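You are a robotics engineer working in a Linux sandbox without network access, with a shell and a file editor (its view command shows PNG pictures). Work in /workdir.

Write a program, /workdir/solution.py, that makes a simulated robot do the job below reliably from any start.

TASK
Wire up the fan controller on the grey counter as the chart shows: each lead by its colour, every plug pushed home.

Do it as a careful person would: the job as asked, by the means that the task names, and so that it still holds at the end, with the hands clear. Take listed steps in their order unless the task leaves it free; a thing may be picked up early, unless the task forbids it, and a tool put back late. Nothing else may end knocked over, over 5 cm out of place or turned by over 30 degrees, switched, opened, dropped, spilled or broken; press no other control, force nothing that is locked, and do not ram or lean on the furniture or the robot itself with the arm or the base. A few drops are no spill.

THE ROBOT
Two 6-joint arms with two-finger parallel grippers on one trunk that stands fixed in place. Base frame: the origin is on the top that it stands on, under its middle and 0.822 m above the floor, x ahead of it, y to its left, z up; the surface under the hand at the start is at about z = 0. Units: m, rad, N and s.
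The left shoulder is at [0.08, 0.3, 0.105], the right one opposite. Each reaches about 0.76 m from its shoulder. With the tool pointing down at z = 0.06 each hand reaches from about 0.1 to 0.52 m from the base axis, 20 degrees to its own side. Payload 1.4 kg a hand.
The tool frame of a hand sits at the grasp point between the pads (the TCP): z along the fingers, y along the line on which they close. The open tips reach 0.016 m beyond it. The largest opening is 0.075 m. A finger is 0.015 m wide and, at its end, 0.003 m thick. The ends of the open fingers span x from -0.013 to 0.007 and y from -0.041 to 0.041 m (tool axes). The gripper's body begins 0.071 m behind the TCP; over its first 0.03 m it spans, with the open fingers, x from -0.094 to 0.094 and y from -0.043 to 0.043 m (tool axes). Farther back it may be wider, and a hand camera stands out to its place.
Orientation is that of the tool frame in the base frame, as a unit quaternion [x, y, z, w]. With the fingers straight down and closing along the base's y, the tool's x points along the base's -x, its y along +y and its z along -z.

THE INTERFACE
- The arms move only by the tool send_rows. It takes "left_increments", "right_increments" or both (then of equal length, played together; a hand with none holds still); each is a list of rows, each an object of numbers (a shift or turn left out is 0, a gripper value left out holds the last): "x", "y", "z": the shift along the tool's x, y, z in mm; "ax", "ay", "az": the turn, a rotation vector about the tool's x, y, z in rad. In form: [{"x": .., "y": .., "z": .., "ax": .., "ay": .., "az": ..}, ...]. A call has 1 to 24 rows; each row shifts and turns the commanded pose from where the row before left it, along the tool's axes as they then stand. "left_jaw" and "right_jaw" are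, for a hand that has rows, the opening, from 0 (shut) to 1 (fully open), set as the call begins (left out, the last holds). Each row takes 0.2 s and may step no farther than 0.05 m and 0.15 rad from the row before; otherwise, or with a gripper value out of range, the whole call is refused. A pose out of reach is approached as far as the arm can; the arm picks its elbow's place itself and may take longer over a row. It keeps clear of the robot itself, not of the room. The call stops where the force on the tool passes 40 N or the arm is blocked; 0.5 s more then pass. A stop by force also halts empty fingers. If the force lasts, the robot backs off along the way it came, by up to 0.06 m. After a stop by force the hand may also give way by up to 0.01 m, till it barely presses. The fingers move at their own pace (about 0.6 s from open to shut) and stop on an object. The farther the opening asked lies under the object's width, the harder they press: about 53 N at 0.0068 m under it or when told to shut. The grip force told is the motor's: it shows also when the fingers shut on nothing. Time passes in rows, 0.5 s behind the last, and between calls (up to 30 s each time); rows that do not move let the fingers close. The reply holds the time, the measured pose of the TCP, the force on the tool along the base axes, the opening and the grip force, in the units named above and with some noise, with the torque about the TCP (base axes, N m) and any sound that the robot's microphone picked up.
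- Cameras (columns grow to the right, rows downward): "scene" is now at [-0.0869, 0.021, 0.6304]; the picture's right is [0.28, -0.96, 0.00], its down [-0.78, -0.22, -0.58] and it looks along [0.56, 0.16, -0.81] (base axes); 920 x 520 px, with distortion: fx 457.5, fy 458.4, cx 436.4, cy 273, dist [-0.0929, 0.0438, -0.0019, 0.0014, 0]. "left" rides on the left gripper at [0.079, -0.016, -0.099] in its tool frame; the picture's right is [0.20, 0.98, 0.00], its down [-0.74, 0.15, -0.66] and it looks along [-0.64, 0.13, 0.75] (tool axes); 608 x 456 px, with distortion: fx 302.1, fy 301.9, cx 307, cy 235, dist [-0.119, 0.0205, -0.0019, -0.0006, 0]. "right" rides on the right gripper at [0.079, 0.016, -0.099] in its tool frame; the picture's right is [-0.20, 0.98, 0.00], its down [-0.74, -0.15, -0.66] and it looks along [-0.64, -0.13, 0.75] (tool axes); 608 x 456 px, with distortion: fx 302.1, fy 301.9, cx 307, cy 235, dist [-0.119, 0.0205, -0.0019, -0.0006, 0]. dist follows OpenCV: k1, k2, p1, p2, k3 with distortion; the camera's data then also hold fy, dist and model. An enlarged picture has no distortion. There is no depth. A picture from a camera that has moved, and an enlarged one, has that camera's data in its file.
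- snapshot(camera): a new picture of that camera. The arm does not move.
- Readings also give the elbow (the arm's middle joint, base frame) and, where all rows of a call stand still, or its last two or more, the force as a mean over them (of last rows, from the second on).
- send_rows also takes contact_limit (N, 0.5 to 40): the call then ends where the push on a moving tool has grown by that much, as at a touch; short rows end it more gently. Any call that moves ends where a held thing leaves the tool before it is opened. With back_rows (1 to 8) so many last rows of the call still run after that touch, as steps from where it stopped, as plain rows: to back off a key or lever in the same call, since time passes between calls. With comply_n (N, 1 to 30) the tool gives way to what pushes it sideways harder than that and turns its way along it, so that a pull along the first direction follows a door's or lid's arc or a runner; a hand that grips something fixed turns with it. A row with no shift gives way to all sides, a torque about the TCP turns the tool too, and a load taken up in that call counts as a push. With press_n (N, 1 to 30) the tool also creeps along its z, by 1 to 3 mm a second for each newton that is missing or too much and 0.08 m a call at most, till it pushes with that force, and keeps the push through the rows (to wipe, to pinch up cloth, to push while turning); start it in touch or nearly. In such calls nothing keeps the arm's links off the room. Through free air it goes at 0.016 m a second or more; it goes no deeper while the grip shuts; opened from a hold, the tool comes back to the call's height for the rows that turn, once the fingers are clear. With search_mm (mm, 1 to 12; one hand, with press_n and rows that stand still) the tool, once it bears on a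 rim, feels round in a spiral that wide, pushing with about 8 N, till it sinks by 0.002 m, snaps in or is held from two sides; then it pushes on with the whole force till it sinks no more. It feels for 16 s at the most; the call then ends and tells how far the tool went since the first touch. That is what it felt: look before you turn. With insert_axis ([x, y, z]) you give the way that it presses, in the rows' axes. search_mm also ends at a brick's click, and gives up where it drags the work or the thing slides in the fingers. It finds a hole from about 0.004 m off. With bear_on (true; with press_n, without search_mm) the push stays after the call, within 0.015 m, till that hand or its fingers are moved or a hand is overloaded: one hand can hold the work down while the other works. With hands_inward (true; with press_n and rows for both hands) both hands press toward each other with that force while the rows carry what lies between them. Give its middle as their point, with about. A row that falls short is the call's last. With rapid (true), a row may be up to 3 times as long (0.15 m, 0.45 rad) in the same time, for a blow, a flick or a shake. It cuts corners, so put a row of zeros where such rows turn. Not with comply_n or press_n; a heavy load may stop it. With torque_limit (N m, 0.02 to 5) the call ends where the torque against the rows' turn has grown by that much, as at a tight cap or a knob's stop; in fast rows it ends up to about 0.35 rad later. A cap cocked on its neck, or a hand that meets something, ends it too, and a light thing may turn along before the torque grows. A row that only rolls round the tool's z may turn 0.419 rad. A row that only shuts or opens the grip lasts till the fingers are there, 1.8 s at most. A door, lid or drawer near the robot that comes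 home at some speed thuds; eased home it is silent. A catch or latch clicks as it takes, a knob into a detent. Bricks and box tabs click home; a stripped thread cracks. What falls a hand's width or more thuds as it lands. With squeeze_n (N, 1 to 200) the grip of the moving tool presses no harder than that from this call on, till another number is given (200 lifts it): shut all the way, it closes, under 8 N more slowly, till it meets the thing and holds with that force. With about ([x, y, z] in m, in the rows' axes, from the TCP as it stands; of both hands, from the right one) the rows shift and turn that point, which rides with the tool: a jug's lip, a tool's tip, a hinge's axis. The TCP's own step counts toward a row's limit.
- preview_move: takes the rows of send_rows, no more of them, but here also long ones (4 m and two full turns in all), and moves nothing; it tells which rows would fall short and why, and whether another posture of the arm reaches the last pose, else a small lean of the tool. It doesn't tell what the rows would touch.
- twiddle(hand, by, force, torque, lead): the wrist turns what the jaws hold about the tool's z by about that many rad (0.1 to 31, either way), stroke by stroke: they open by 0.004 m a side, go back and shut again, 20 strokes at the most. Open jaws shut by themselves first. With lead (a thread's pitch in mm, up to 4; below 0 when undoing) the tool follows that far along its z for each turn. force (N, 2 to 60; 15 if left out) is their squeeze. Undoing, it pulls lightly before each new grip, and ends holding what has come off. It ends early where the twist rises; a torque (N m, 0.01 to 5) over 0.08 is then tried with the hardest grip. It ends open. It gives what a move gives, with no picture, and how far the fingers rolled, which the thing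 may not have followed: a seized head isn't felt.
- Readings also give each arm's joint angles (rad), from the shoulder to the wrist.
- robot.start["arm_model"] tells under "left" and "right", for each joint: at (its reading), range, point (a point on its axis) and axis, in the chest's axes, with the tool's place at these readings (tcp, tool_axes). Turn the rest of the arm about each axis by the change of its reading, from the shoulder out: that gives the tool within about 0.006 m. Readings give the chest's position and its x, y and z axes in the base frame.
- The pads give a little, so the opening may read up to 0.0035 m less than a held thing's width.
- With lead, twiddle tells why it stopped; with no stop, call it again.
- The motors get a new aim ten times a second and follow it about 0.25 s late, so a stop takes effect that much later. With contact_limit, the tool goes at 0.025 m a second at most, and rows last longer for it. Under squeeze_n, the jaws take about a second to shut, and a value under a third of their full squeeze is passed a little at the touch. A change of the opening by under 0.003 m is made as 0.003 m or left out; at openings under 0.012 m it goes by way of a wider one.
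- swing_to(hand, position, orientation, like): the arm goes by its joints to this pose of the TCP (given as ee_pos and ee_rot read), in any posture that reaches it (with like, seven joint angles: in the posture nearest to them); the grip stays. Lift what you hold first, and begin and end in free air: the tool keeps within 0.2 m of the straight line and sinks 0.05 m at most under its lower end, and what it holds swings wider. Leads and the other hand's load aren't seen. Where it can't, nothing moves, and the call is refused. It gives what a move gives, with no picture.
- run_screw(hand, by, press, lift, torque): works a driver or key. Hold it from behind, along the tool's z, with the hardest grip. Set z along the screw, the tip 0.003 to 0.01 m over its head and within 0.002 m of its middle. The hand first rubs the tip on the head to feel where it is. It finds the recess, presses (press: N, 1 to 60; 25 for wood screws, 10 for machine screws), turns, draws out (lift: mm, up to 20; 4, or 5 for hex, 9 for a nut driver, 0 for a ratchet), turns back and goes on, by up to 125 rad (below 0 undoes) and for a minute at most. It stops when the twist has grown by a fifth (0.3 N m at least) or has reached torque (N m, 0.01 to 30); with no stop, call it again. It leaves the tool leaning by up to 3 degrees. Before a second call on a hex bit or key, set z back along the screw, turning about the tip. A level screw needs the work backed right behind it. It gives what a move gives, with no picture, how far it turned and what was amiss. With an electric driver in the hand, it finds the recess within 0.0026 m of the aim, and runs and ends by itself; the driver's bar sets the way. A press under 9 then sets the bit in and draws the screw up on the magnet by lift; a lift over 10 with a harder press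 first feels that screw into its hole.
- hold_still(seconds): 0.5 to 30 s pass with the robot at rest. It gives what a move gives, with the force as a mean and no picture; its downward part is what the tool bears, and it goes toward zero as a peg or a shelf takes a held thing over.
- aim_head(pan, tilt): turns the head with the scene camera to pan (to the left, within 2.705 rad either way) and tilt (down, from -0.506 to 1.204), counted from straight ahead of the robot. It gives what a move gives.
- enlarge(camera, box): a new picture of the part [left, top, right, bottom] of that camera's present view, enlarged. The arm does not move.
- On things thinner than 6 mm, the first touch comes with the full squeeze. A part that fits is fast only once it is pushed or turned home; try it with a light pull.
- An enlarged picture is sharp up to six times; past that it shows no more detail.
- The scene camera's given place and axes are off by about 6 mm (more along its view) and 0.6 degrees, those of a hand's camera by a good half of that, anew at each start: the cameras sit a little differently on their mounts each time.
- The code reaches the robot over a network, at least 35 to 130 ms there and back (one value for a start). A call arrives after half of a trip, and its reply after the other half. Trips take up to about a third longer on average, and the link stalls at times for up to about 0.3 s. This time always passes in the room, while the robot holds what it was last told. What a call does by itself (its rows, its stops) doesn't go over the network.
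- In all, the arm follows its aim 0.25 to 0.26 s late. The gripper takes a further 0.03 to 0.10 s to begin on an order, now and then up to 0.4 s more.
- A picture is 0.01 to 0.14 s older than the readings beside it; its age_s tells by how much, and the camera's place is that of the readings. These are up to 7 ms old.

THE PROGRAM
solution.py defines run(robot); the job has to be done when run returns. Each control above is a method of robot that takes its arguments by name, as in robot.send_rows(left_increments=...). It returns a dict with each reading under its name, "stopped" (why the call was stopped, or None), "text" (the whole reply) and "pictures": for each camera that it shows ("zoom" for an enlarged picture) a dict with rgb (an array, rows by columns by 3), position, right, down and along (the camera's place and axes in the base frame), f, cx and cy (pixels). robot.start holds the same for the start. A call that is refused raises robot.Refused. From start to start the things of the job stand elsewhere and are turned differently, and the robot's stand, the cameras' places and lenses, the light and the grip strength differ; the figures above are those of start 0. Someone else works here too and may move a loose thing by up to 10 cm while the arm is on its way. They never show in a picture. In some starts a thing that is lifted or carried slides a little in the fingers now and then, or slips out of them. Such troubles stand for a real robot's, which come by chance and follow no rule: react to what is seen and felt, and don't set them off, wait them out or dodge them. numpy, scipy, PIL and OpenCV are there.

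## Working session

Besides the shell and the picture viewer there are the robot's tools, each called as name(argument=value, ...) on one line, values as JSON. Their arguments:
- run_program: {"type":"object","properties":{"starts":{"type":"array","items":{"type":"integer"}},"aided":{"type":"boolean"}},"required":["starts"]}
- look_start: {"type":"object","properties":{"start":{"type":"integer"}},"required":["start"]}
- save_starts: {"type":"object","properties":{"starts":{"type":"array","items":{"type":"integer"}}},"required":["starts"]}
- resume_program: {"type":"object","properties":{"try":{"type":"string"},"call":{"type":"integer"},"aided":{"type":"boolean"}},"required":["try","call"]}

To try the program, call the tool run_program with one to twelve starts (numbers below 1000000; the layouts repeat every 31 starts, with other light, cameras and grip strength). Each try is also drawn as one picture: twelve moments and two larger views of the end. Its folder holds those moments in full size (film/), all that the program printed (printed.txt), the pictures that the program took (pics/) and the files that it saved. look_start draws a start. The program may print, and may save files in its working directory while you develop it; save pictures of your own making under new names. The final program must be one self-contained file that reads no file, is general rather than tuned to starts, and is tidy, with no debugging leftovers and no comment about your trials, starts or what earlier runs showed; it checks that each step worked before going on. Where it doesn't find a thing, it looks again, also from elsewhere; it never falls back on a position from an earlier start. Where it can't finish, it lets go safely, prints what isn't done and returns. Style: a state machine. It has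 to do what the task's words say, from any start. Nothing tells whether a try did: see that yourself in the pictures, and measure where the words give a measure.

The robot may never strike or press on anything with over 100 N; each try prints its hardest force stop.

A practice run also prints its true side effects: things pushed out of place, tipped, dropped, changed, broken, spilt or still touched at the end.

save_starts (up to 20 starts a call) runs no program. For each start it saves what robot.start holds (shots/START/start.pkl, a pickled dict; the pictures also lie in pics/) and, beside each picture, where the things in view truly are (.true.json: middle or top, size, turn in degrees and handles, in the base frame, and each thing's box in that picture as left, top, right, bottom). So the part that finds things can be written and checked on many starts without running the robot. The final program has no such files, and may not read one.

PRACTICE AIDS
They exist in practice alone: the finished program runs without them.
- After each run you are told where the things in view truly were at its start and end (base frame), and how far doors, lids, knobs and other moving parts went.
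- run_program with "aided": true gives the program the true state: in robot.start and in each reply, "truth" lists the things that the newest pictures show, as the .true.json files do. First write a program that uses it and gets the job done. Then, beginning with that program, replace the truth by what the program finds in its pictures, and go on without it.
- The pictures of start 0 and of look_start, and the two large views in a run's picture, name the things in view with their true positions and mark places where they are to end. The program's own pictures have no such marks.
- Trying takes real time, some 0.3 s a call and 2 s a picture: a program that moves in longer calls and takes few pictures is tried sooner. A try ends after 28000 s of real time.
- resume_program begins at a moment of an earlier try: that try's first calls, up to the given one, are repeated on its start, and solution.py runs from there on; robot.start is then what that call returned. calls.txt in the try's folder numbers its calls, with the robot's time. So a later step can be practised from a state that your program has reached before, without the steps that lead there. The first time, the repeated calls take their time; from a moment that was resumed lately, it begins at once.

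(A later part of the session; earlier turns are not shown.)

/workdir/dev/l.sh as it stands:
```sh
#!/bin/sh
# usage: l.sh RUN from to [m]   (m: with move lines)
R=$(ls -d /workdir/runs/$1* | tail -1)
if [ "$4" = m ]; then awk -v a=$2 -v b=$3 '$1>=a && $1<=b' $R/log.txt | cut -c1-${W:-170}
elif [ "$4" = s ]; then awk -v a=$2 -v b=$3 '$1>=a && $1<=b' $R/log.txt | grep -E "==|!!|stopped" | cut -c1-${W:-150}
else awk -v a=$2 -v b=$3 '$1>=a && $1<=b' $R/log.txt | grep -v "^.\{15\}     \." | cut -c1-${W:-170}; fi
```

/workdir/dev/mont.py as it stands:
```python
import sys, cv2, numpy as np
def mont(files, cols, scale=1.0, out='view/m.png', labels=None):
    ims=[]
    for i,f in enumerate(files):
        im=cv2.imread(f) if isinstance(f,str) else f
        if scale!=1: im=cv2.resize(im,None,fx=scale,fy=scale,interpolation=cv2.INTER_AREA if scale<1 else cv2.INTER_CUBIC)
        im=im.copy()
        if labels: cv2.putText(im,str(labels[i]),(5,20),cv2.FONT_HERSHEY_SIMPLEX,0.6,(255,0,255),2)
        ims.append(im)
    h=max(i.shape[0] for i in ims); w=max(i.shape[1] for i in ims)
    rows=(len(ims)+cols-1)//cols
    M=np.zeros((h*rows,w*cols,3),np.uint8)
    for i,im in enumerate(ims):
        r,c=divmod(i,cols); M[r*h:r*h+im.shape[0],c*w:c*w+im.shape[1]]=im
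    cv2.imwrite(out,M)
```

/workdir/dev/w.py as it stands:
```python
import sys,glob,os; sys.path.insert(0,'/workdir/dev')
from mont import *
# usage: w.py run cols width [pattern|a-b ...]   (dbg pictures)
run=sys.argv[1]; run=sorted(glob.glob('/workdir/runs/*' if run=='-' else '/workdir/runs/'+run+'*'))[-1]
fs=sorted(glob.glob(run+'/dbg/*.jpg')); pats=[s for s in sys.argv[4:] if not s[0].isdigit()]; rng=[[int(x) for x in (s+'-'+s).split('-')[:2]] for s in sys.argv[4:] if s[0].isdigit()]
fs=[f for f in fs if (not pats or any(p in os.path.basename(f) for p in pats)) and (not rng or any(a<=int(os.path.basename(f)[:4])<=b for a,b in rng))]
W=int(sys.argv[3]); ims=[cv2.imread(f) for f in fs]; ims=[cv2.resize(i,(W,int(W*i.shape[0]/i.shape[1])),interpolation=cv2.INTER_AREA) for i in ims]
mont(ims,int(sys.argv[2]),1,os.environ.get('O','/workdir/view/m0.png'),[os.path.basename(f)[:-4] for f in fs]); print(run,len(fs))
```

run_program(starts=[0,4])

```text
start 0: the program ran to its end; ended at 2003 s after 1331 calls; force stops 7, the hardest at 58 N; side effects: none; picture: runs/043_start0/film.png
truly, at the start (base frame, m): yellow lead middle [0.345, 0.491, 0.002]; yellow plug middle [0.366, 0.359, 0.006], turned -162.0 degrees; yellow plug middle [0.408, 0.373, 0.006], turned 18.0 degrees; green lead middle [0.235, -0.189, 0.002]; green plug middle [0.204, -0.059, 0.006], turned -176.0 degrees; green plug middle [0.248, -0.056, 0.006], turned 4.0 degrees; white lead middle [0.417, -0.247, 0.002]; white plug middle [0.403, -0.115, 0.006], turned 176.0 degrees; white plug middle [0.447, -0.118, 0.006], turned -4.0 degrees; blue lead middle [0.207, 0.465, 0.002]; blue plug middle [0.186, 0.335, 0.006], turned -180.0 degrees; blue plug middle [0.23, 0.336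, 0.006], turned -180.0 degrees; red lead middle [0.262, 0.169, 0.002]; red plug middle [0.234, 0.041, 0.006], turned 178.0 degrees; red plug middle [0.278, 0.039, 0.006], turned 143.0 degrees; orange lead middle [0.355, -0.226, 0.002]
truly, at the end (base frame, m): yellow lead middle [0.456, 0.248, 0.086]; yellow plug middle [0.387, 0.279, 0.006], turned 121.0 degrees; yellow plug middle [0.337, 0.23, 0.052], turned 145.0 degrees; green lead middle [0.306, 0.251, 0.051]; green plug middle [0.337, 0.18, 0.052], turned -45.0 degrees; green plug middle [0.277, 0.39, 0.006], turned -61.0 degrees; white lead middle [0.379, 0.245, 0.037]; white plug middle [0.337, 0.13, 0.052], turned 4.0 degrees; white plug middle [0.245, 0.335, 0.007], turned -74.0 degrees; blue lead middle [0.461, 0.047, 0.098]; blue plug middle [0.337, 0.08, 0.054], turned 121.0 degrees; blue plug middle [0.52, 0.07, 0.054], turned -149.0 degrees; red lead middle [0.472, 0.046, 0.073]; red plug middle [0.337, 0.03, 0.054], turned 159.0 degrees; red plug middle [0.52, -0.062, 0.055], turned -156.0 degrees; orange lead middle [0.337, -0.188, 0.002]
red lead, controller POWER: the hand cannot get to the plug
red lead, controller POWER: the fingers missed the plug
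red lead, controller POWER: the plug has left the fingers
blue lead, blower FAN: the fingers missed the plug
blue lead, blower FAN: the socket is not seen under the plug
white lead, controller ALARM: the fingers missed the plug
white lead, controller ALARM: the fingers missed the plug
white lead, buzzer ALARM: the fingers missed the plug
white lead, buzzer ALARM: the hand cannot get to the plug
white lead, buzzer ALARM: the plug is not properly in the fingers
white lead, buzzer ALARM: the plug cannot be stood up in the fingers
white lead, buzzer ALARM: the socket is not seen under the plug
green lead, hub MEAT: the plug is not properly in the fingers
green lead, hub MEAT: the plug is not where it was
green lead, hub MEAT: the plug is not where it was
green lead, hub MEAT: the plug is not where it was
dev stop
calls 1331 time 2003.0

start 4: the program ran to its end; ended at 2300 s after 1569 calls; force stops 11, the hardest at 51 N; side effects: none; picture: runs/043_start4/film.png
truly, at the start (base frame, m): yellow lead middle [0.448, 0.578, 0.002]; yellow plug middle [0.375, 0.466, 0.006], turned 156.0 degrees; yellow plug middle [0.415, 0.448, 0.006], turned -24.0 degrees; green lead middle [0.13, -0.005, 0.002]; green plug middle [0.117, 0.128, 0.006], turned 176.0 degrees; green plug middle [0.161, 0.125, 0.006], turned -4.0 degrees; white lead middle [0.416, -0.151, 0.002]; white plug middle [0.402, -0.019, 0.006], turned 177.0 degrees; white plug middle [0.446, -0.021, 0.006], turned -3.0 degrees; blue lead middle [0.185, 0.512, 0.002]; blue plug middle [0.157, 0.383, 0.006], turned 177.0 degrees; blue plug middle [0.201, 0.382, 0.006], turned 177.0 degrees; red lead middle [0.269, 0.232, 0.002]; red plug middle [0.221, 0.114, 0.006], turned 159.0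 degrees; red plug middle [0.262, 0.099, 0.006], turned 158.0 degrees; orange lead middle [0.336, -0.144, 0.002]
truly, at the end (base frame, m): yellow lead middle [0.448, 0.578, 0.002]; yellow plug middle [0.375, 0.466, 0.006], turned 156.0 degrees; yellow plug middle [0.415, 0.448, 0.006], turned -24.0 degrees; green lead middle [0.327, 0.294, 0.043]; green plug middle [0.337, 0.28, 0.052], turned 151.0 degrees; green plug middle [0.337, 0.45, 0.006], turned -150.0 degrees; white lead middle [0.431, 0.179, 0.057]; white plug middle [0.337, 0.23, 0.052], turned -62.0 degrees; blue lead middle [0.474, 0.18, 0.054]; blue plug middle [0.519, 0.17, 0.054], turned 127.0 degrees; blue plug middle [0.337, 0.181, 0.055], turned 129.0 degrees; red lead middle [0.453, 0.114, 0.061]; red plug middle [0.519, 0.038, 0.054], turned -170.0 degrees; red plug middle [0.337, 0.13, 0.054], turned 122.0 degrees; orange lead middle [0.336, -0.144, 0.002]; orange plug middle [0.316, -0.015, 0.006], turned 179.0 degrees
red lead, controller POWER: the plug has left the fingers
red lead, battery POWER: the socket is not seen under the plug
red lead, battery POWER: the plug has left the fingers
red lead, battery POWER: the plug is not where it was
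red lead, battery POWER: the plug is not where it was
blue lead, blower FAN: the fingers missed the plug
blue lead, blower FAN: the fingers missed the plug
white lead, controller ALARM: the plug is not properly in the fingers
The plug in controller ALARM has come out.
white lead, controller ALARM: the socket is not seen under the plug
white lead, controller ALARM: the arm was stopped on its way
white lead, controller ALARM: the socket is not seen under the plug
white lead, controller ALARM: the plug has left the fingers
white lead, controller ALARM: the plug is not where it was
white lead, controller ALARM: the hand cannot get to the plug
green lead, controller MEAT: the arm was stopped on its way
green lead, controller MEAT: the socket is not seen under the plug
green lead, controller MEAT: the plug is not properly in the fingers
green lead, controller MEAT: the plug is not properly in the fingers
green lead, controller MEAT: the plug has left the fingers
green lead, controller MEAT: the plug is not properly in the fingers
green lead, controller MEAT: the plug cannot be stood up in the fingers
green lead, controller MEAT: the plug has left the fingers
green lead, controller MEAT: the fingers missed the plug
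green lead, hub MEAT: the plug is not where it was
dev stop
calls 1569 time 2299.5
```

```bash
cd /workdir; sed -i 's#R=$(ls -d /workdir/runs/$1\* | tail -1)#R=$(ls -d /workdir/runs/$1* | tail -1)#' dev/l.sh; cat > dev/s.sh <<'E'
#!/bin/sh
# short story: s.sh RUN from to
R=$(ls -d /workdir/runs/$1* | tail -1)
awk -v a=$2 -v b=$3 '$1>=a && $1<=b' $R/log.txt | grep -E "== (pick|release|search|withdraw)|!!|stopped|out of reach" | sed -E 's/^ *([0-9]+) +[0-9]+ +[0-9]+ +/\1 /; s/controller/con/; s/array//; s/\{.*\}//; s/ +/ /g; s/stopped in row//' | cut -c1-${W:-135}
E
sh dev/s.sh 043_start0 0 2000; tail -1 runs/043_start0/log.txt | cut -c1-30; tail -1 runs/043_start4/log.txt | cut -c1-30
```

```text
20 == pick red con POWER left at [237. 50. 7.] cost 0.89 tilt 0 roll 0 flip 1 (([175., 50., 6.]), -135)
40 == pick red con POWER left at [178. 44. 6.] cost 0.60 tilt 23 roll 0 flip 0 
46 . send_ l 2 p [179.5 37.8 47.2] F [0.2 0.4 1.2] w 20.6 ['left hand out of reach, approached as far as the arm can: row 1 (row 1: joi
46 !! Setback the hand cannot get to the plug
54 == pick red con POWER left at [284. 42. 7.] cost 0.89 tilt -29 roll 0 flip 1 (([225., 50., 6.]), -120)
73 !! Setback the fingers missed the plug
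81 == pick red con POWER right at [283. 41. 6.] cost 1.04 tilt 0 roll 0 flip 0 (([225., 50., 6.]), -120)
100 == pick red con POWER left at [226. 53. 7.] cost 0.56 tilt 13 roll 0 flip 0 
132 . send_ l 5 p [316.8 12.5 65.3] F [ 1. -0.7 0. ] w 0.0 [' 5 (left hand): the held thing left the tool; the commanded pose is now th
134 !! Setback the plug has left the fingers
142 == pick red con POWER left at [152. -14. 7.] cost 0.32 tilt 32 roll 0 flip 0 
184 == release red con POWER left
193 == pick red battery POWER right at [318. -32. 8.] cost 0.32 tilt 32 roll 0 flip 0 
242 == release red battery POWER right
251 == pick blue con FAN left at [187. 343. 7.] cost 0.32 tilt 32 roll 0 flip 0 
291 == release blue con FAN left
300 == pick blue blower FAN left at [252. 304. 6.] cost 0.36 tilt 23 roll 0 flip 0 
306 . send_ l 6 p [255.9 289.3 29.5] F [ 1.2 2.5 17.7] w 19.7 ['stops so far: 1, the hardest at 45 N', ' 6 (left hand): the force on th
313 . send_ l 4 p [253.5 296.2 32.8] F [ 2.3 -3.3 15.5] w 33.7 ['stops so far: 2, the hardest at 51 N', ' 1 (left hand): the force on t
316 . send_ l 10 p [250. 290.4 34.9] F [-0.6 1. 6.2] w 19.6 ['stops so far: 3, the hardest at 51 N', ' 10 (left hand): the force on the
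321 !! Setback the fingers missed the plug
324 . send_ l 20 p [264.8 290.1 97. ] F [ 0.3 -0.2 -1.4] w 20.0 ['left hand out of reach, approached as far as the arm can: row 1 (row 
328 == pick blue blower FAN left at [250. 303. 9.] cost 0.81 tilt 13 roll 0 flip 0 
367 == withdraw blue blower FAN left
369 !! Setback the socket is not seen under the plug
381 == pick blue blower FAN left at [164. 115. 6.] cost 0.32 tilt 32 roll 0 flip 0 
431 == release blue blower FAN left
440 == pick white con ALARM right at [ 408. -106. 6.] cost 1.08 tilt -29 roll 0 flip 1 (([225., 50., 6.]), 105)
460 == pick white con ALARM left at [ 450. -102. 6.] cost 0.93 tilt 32 roll -14 flip 0 
483 . send_ l 4 p [ 431.2 -105.1 27.8] F [-1.3 1.8 2.3] w 0.0 ['stops so far: 3, the hardest at 51 N', ' 4 (left hand): the held thing 
483 !! Setback the fingers missed the plug
491 == pick white con ALARM right at [228. 52. 5.] cost 1.11 tilt 0 roll 0 flip 1 (([225., 50., 6.]), 105)
511 == pick white con ALARM right at [ 452. -100. 7.] cost 1.37 tilt -29 roll 0 flip 1 (([225., 50., 6.]), 90)
532 == pick white con ALARM left at [238. 65. 2.] cost 0.41 tilt 13 roll 0 flip 0 
554 !! Setback the fingers missed the plug
562 == pick white con ALARM right at [206. 76. 6.] cost 0.97 tilt 0 roll 0 flip 0 (([125., 150., 6.]), 180)
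566 == pick white con ALARM left at [206. 75. 7.] cost 0.41 tilt 13 roll 0 flip 0 
622 == release white con ALARM left
631 == pick white buzzer ALARM left at [237. 176. -3.] cost 0.36 tilt 23 roll 0 flip 0 
640 . send_ l 4 p [228. 171.7 29.3] F [ 1.9 -2.6 8.9] w 34.6 ['stops so far: 4, the hardest at 51 N', ' 1 (left hand): the force on the
643 . send_ l 8 p [228.8 170.9 31.6] F [-1.4 0.5 4. ] w 19.8 ['stops so far: 5, the hardest at 51 N', ' 8 (left hand): the force on the
648 . send_ l 10 p [229.3 171.5 33.2] F [-0.7 0.8 6.3] w 19.8 ['stops so far: 6, the hardest at 51 N', ' 10 (left hand): the force on t
653 !! Setback the fingers missed the plug
656 . send_ l 22 p [263.8 166.1 217.4] F [ 0.8 0. -1. ] w 20.0 ['left hand out of reach, approached as far as the arm can: row 4 (row 4
660 == pick white buzzer ALARM left at [232. 176. 5.] cost 0.72 tilt 32 roll 0 flip 0 
665 . send_ l 3 p [237.2 172.8 46.4] F [-1.6 4. 19.9] w 19.7 ['stops so far: 7, the hardest at 58 N', ' 3 (left hand): the force on the
665 !! Setback the hand cannot get to the plug
672 == pick white buzzer ALARM left at [230. 174. 11.] cost 0.60 tilt 28 roll 0 flip 0 
675 == pick white buzzer ALARM left at [237. 174. 10.] cost 1.12 tilt 0 roll 0 flip 1 (([225., 175., 6.]), -120)
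695 == pick white buzzer ALARM right at [230. 178. 0.] cost 1.29 tilt -29 roll 0 flip 0 (([200., 175., 6.]), -135)
715 == pick white buzzer ALARM left at [200. 181. 6.] cost 0.41 tilt 13 roll 0 flip 0 
740 !! Setback the plug is not properly in the fingers
746 . send_ l 5 p [284.3 357.4 84.6] F [ 0. 0.9 -0.9] w 20.0 ['left hand out of reach, approached as far as the arm can: row 4 (row 4: 
751 == pick white buzzer ALARM left at [279. 360. 6.] cost 0.41 tilt 13 roll 0 flip 0 
838 == withdraw white buzzer ALARM left
841 !! Setback the plug cannot be stood up in the fingers
852 == pick white buzzer ALARM left at [285. 366. 4.] cost 0.97 tilt 0 roll 0 flip 1 (([275., 375., 6.]), 105)
870 == pick white buzzer ALARM left at [274. 372. 6.] cost 1.26 tilt 13 roll 0 flip 0 
909 == withdraw white buzzer ALARM left
941 == withdraw white buzzer ALARM left
944 !! Setback the socket is not seen under the plug
955 == pick green con MEAT left at [208. -51. 6.] cost 0.89 tilt 0 roll 0 flip 0 (([175., 25., 6.]), 105)
975 == pick green con MEAT left at [180. 20. 6.] cost 0.41 tilt 13 roll 0 flip 0 
1031 == release green con MEAT left
1040 == pick green hub MEAT left at [288. -49. 6.] cost 1.00 tilt 0 roll 0 flip 1 (([175., 0., 6.]), -165)
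1060 == pick green hub MEAT left at [175. -13. 6.] cost 0.41 tilt 13 roll 0 flip 0 
1099 !! Setback the plug is not properly in the fingers
1105 . send_ l 5 p [237. 314.6 84.8] F [ 0.6 0.8 -0.8] w 20.0 ['left hand out of reach, approached as far as the arm can: row 5 (row 5:
1110 == search green hub MEAT left
1115 == pick green hub MEAT left at [275. 304. 6.] cost 1.06 tilt 0 roll 0 flip 1 (([300., 400., 6.]), 135)
1133 == search green hub MEAT left
1138 == pick green hub MEAT left at [344. 172. 46.] cost 1.03 tilt 23 roll 0 flip 0 
1140 !! Setback the plug is not where it was
1142 . send_ l 5 p [354.7 186.4 137. ] F [ 0. -0.2 -0.5] w 20.3 ['left hand out of reach, approached as far as the arm can: row 5 (row 
1147 == search green hub MEAT left
1152 == pick green hub MEAT left at [344. 173. 47.] cost 1.77 tilt 23 roll 0 flip 0 
1154 !! Setback the plug is not where it was
1156 . send_ l 5 p [355.3 187.5 136.7] F [-0.6 0. -0.5] w 20.3 ['left hand out of reach, approached as far as the arm can: row 5 (row 5
1161 == search green hub MEAT left
1166 == pick green hub MEAT left at [346. 174. 46.] cost 2.08 tilt 13 roll 0 flip 0 
1168 !! Setback the plug is not where it was
1175 == pick green hub MEAT left at [311. 373. 5.] cost 1.03 tilt 0 roll 0 flip 1 (([225., 425., 6.]), 150)
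1193 == pick green hub MEAT left at [259. 392. 7.] cost 1.26 tilt 0 roll 0 flip 1 (([225., 425., 6.]), 119)
1211 == pick green hub MEAT left at [262. 401. 6.] cost 1.67 tilt 14 roll 0 flip 1 (([250., 425., 6.]), 119)
1229 == pick green hub MEAT left at [261. 408. 6.] cost 1.64 tilt 0 roll 0 flip 1 (([250., 425., 6.]), 119)
1247 == pick green hub MEAT left at [274. 400. 6.] cost 1.67 tilt 0 roll 0 flip 1 (([250., 425., 6.]), 119)
1265 == pick green hub MEAT left at [264. 409. 6.] cost 2.44 tilt -14 roll 0 flip 1 (([250., 425., 6.]), 119)
1283 == pick yellow con PIT left at [410. 386. 6.] cost 0.32 tilt 32 roll 0 flip 0 
1327 == release yellow con PIT left
1330 2003 1642      . send_ l 
1569 2300 2004      . send_ l 
```

View /workdir/runs/043_start0/film.png

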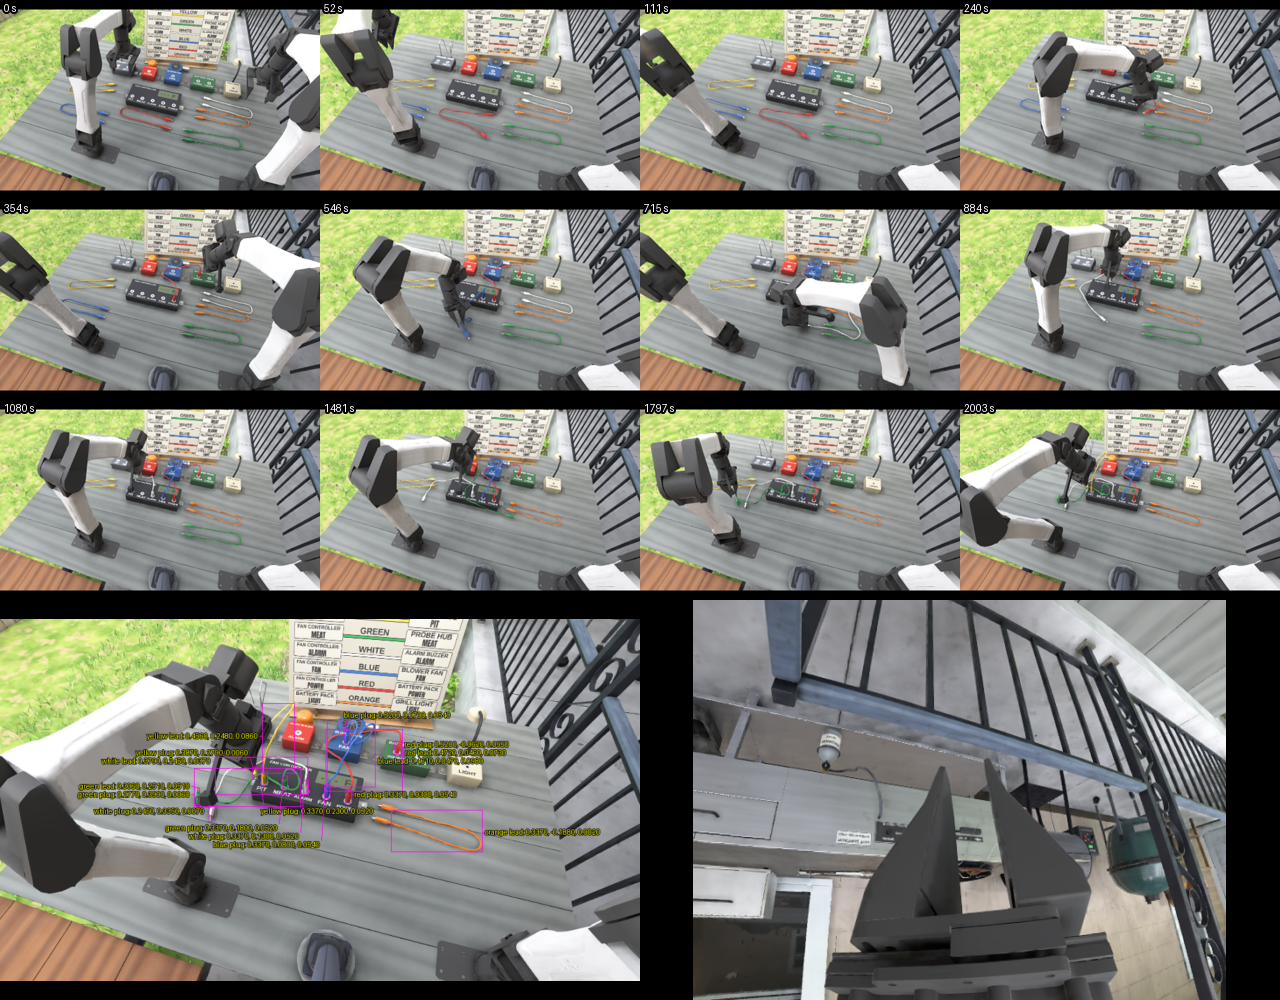

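```bash
cd /workdir && sed -i "s/ex=\[l\[:110\] for l in rep\['text'\].split('\\\\n') if not l.startswith((/ex=[l[:150] for l in rep['text'].split('\\\\n') if not l.startswith(('stops so far',/" dev/dbg.py; W=215 sh dev/l.sh 043_start0 40 46 m | cut -c1-5,16-;  W=150 sh dev/l.sh 043_start0 54 73 m | cut -c1-5,16-; W=150 sh dev/l.sh 043_start0 108 134 m | cut -c1-5,16-;  W=150 sh dev/l.sh 043_start0 300 321 m | cut -c1-5,16-; python dev/w.py 043_start0 5 360 56-73 103-134 302-321
```

```text
  40   plugs red [(0.98, [284, 42, 7], -82, 0), (0.94, [178, 44, 6], -110, 0)]
  40 == pick red controller POWER left at [178.  44.   6.] cost 0.60 tilt 23 roll 0 flip 0 
  41      . send_ l 24 {'left_jaw': 0.267} p [213.9 204.7 138.2] F [-0.1  0.   1.1] w 20.6 
  42      . send_ l 10 {'left_jaw': 0.267} p [175.6  67.8  60.6] F [ 0.1 -1.7  0. ] w 20.6 
  43   seen (1.02, [171, 28, 15], -109, 0) rise 1 moved [ 3.3 -4.5  8.9]
  44      . send_ l 5  p [178.5  38.9  47. ] F [-0.1 -0.3 -0.1] w 20.6 
  45   seen (1.1, [170, 28, 15], -110, 0) rise 2 moved [-1.8 -0.1  0.1]
  46      . send_ l 2  p [179.5  37.8  47.2] F [0.2 0.4 1.2] w 20.6 ['left hand out of reach, approached as far as the arm can: row 1 (row 1: joint 6 at its end (1 is at the should']
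  46 !! Setback the hand cannot get to the plug
  46 == recover red controller POWER left
  54   plugs red [(0.98, [284, 42, 7], -82, 0), (0.94, [178, 44, 6], -110, 0)]
  54 == pick red controller POWER left at [284.  42.   7.] cost 0.89 tilt -29 roll 0 flip 1 (array([225.,  50.,   6.]), -120)
  55      . send_ l 24 {'left_jaw': 0.267} p [220.7 267.2 167.5] F [-0.5  0.  -0.4] w 20.6 
  56      . send_ l 17 {'left_jaw': 0.267} p [266.6  66.   59.7] F [-0.3 -0.2  0.7] w 20.6 
  57   seen (0.86, [276, 25, 9], -78, 0) rise 5 moved [ 1.6 -5.5  2.3]
  58      . send_ l 6  p [276.1  25.1  42.7] F [ 1.5  0.9 -0.3] w 20.6 
  59   seen (1.05, [275, 28, 10], -78, 0) rise 1 moved [-1.   2.6  0.8]
  60      . send_ l 2  p [274.2  31.7  32.6] F [-0.3  0.  -0.4] w 20.6 
  61      . send_ l 5  p [273.5  32.   21.2] F [-3.6  5.1 19.9] w 20.6 
  62   seen (0.91, [275, 32, 10], -77, 0) rise 1 moved [-0.3  4.3 -0.3]
  63      . send_ l 1  p [277.5  28.7  29.4] F [-1.   0.2 -0.3] w 20.6 
  64      . send_ l 2 {'left_jaw': 0.267} p [273.2  35.1  30.5] F [ 1.2 -1.8 -0.2] w 20.6 
  65      . send_ l 5  p [269.5  40.1  21.1] F [-3.8  5.  16.4] w 20.6 
  66   seen (0.88, [275, 31, 10], -78, 0) rise 1 moved [ 0.6 -0.8 -0.3]
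  67      . send_ l 1  p [273.9  37.   29.6] F [-0.3  0.3 -0.3] w 20.6 
  68      . send_ l 2 {'left_jaw': 0.267} p [272.6  38.1  29.3] F [ 1.  -0.3 -0.1] w 20.6 
  69      . send_ l 5  p [271.5  37.9  21.5] F [-2.8  3.6 16.6] w 20.6 
  70   seen (0.95, [275, 30, 10], -77, 0) rise 1 moved [-0.3 -1.5  0.1]
  71      . send_ l 1  p [276.   33.2  31.1] F [ 0.2  0.3 -0.6] w 20.6 
  72      . send_ l 2 {'left_jaw': 0.267} p [272.9  34.9  31.3] F [ 0.9 -0.6 -0.6] w 20.6 
  73      . send_ l 4 {'squeeze_n': 200, 'left_jaw': 0.0} p [274.   34.1  34.2] F [-0.6 -0.2  1.7] w 0.0 
  73 !! Setback the fingers missed the plug
  73 == recover red controller POWER left
 108   seen (1.05, [219, 37, 12], -117, 0) rise 4 moved [ 0.2  0.6 -0.2]
 109      . send_ l 4 {'squeeze_n': 200, 'left_jaw': 0.0} p [222.7  44.7  22.7] F [ 0.   5.8 15. ] w 10.6 
 110      . send_ l 4  p [226.4  41.2  57. ] F [ 0.6  0.  -1.3] w 10.6 
 111   held 1.03 [18.1 -2.8  0.3] [78.1 -0.1 -6. ]
 111 == stand red controller POWER left
 112      . send_ l 24  p [308.8 -15.9  77.5] F [-1.7  0.7 -0.4] w 10.7 
 113      . send_ l 2  p [321.  -26.6  93.6] F [ 0.7  0.4 -0.9] w 10.6 
 114      . send_ l 3  p [317.1 -23.5  61.4] F [ 0.3 -0.3  0.6] w 10.6 
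 115      . send_ l 3  p [317.6 -16.9  58.7] F [ 1.3 -0.9  0. ] w 10.6 
 116      . send_ l 3  p [318.1 -10.   60.2] F [ 1.9 -1.5  0.3] w 10.6 
 117      . send_ l 3  p [318.5  -8.   63. ] F [ 0.5 -4.8 -0.9] w 10.6 
 118      . send_ l 4 {'squeeze_n': 1.5, 'left_jaw': 0.0} p [318.4  -8.1  63. ] F [ 1.4 -2.9 -0.6] w 11.5 
 119      . send_ l 8  p [320.    6.9  67.5] F [ 0.4 -2.6 -0.5] w 11.6 
 120      . send_ l 4  p [320.3  10.1  68.3] F [ 1.1 -4.3 -1.1] w 11.6 
 121      . send_ l 3  p [320.1  11.2  68.5] F [ 1.1 -3.  -1.4] w 11.6 
 122      . send_ l 4 {'squeeze_n': 200, 'left_jaw': 0.0} p [319.9  11.2  68.5] F [ 0.4 -4.3  0.2] w 10.6 
 123      . send_ l 6  p [320.8   0.8 101.3] F [ 0.1  1.1 -1. ] w 10.6 
 124   held 1.14 [22.  -6.7  0.2] [33.5 -0.1 -8.1]
 124 == stand red controller POWER left
 125      . send_ l 8  p [320.1 -29.5  99. ] F [-1.5  1.9 -0.7] w 10.6 
 126      . send_ l 3  p [316.1 -24.2  65.9] F [0.6 0.  1. ] w 10.6 
 127      . send_ l 3  p [315.4 -16.6  61.9] F [ 1.2 -2.5 -0.5] w 10.6 
 128      . send_ l 3  p [315.1  -8.4  61.5] F [ 0.8 -1.4  0.1] w 10.6 
 129      . send_ l 3  p [316.2  -3.9  62. ] F [-0.1 -2.   0.1] w 10.6 
 130      . send_ l 3  p [317.2  -2.1  62.4] F [ 0.6 -3.6 -0.6] w 10.6 
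 131      . send_ l 4 {'squeeze_n': 1.5, 'left_jaw': 0.0} p [317.4  -2.2  62.8] F [-0.4 -1.7  0.7] w 11.5 
 132      . send_ l 5  p [316.8  12.5  65.3] F [ 1.  -0.7  0. ] w 0.0 ['stopped in row 5 (left hand): the held thing left the tool; the comm
 133      . send_ l 4 {'squeeze_n': 200, 'left_jaw': 0.0} p [316.3  12.4  65. ] F [-0.1 -1.2  0.3] w 0.0 
 134      . send_ l 6  p [317.5   0.2  96.5] F [ 1.1  0.3 -2.1] w 0.0 
 134 !! Setback the plug has left the fingers
 134 == recover red controller POWER left
 300   plugs blue [(0.86, [252, 304, 6], 173, 0)]
 300 == pick blue blower FAN left at [252. 304.   6.] cost 0.36 tilt 23 roll 0 flip 0 
 301      . send_ l 24 {'left_jaw': 0.267} p [278.7 289.1  61.6] F [0.  0.4 0.5] w 20.0 
 302   seen (0.97, [246, 290, 5], 175, 0) rise 0 moved [-4.1 -5.8 -2.4]
 303      . send_ l 5  p [258.3 289.4  36.8] F [-0.1  0.8 -0.1] w 20.0 
 304   seen (1.03, [246, 291, 4], 175, 0) rise 0 moved [-0.   0.8 -1. ]
 305      . send_ l 2  p [256.5 289.8  30.1] F [ 1.5  1.2 17. ] w 19.8 
 306      . send_ l 6  p [255.9 289.3  29.5] F [ 1.2  2.5 17.7] w 19.7 ['stops so far: 1, the hardest at 45 N', 'stopped in row 6 (left hand
 307   seen (1.04, [245, 291, 3], 175, 0) rise 0 moved [-0.5  0.3 -0.8]
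 308      . send_ l 4 {'left_jaw': 0.533} p [255.4 294.2  31. ] F [ 1.9  8.9 19.3] w 38.8 ['stops so far: 1, the hardest at 45 N']
 309      . send_ l 1  p [256.2 291.4  35.8] F [ 0.5  0.1 -0.8] w 39.7 ['stops so far: 1, the hardest at 45 N']
 310      . send_ l 2 {'left_jaw': 0.267} p [257.1 289.8  37.4] F [-0.5  0.7  0.6] w 19.7 ['stops so far: 1, the hardest at 45 N']
 311      . send_ l 8  p [251.3 289.   27.1] F [ 3.5  7.4 36.2] w 19.0 ['stops so far: 1, the hardest at 45 N']
 312   seen (1.02, [242, 291, 2], 175, 0) rise 4 moved [-3.  -0.6 -1.8]
 313      . send_ l 4 {'left_jaw': 0.533} p [253.5 296.2  32.8] F [ 2.3 -3.3 15.5] w 33.7 ['stops so far: 2, the hardest at 51 N', 'stopped 
 314      . send_ l 1  p [255.2 294.   38.5] F [ 0.7 -0.5 -0.7] w 26.8 ['stops so far: 2, the hardest at 51 N']
 315      . send_ l 2 {'left_jaw': 0.267} p [253.8 291.3  40.3] F [0.3 0.6 0. ] w 19.8 ['stops so far: 2, the hardest at 51 N']
 316      . send_ l 10  p [250.  290.4  34.9] F [-0.6  1.   6.2] w 19.6 ['stops so far: 3, the hardest at 51 N', 'stopped in row 10 (left ha
 317   seen (1.05, [246, 291, 3], 175, 0) rise -1 moved [3.5 0.7 1.1]
 318      . send_ l 4 {'left_jaw': 0.533} p [249.6 291.4  36.8] F [2.1 2.1 4.2] w 39.5 ['stops so far: 3, the hardest at 51 N']
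 319      . send_ l 1  p [252.2 291.3  47.6] F [ 0.4 -0.2  0.8] w 39.7 ['stops so far: 3, the hardest at 51 N']
 320      . send_ l 2 {'left_jaw': 0.267} p [256.8 290.4  49.3] F [-1.  -0.2 -0.7] w 19.7 ['stops so far: 3, the hardest at 51 N']
 321      . send_ l 4 {'squeeze_n': 200, 'left_jaw': 0.0} p [257.  290.5  49.5] F [ 0.  -0.5  0.2] w 0.0 ['stops so far: 3, the hardest at 5
 321 !! Setback the fingers missed the plug
 321 == recover blue blower FAN left
/workdir/runs/043_start0 15
```

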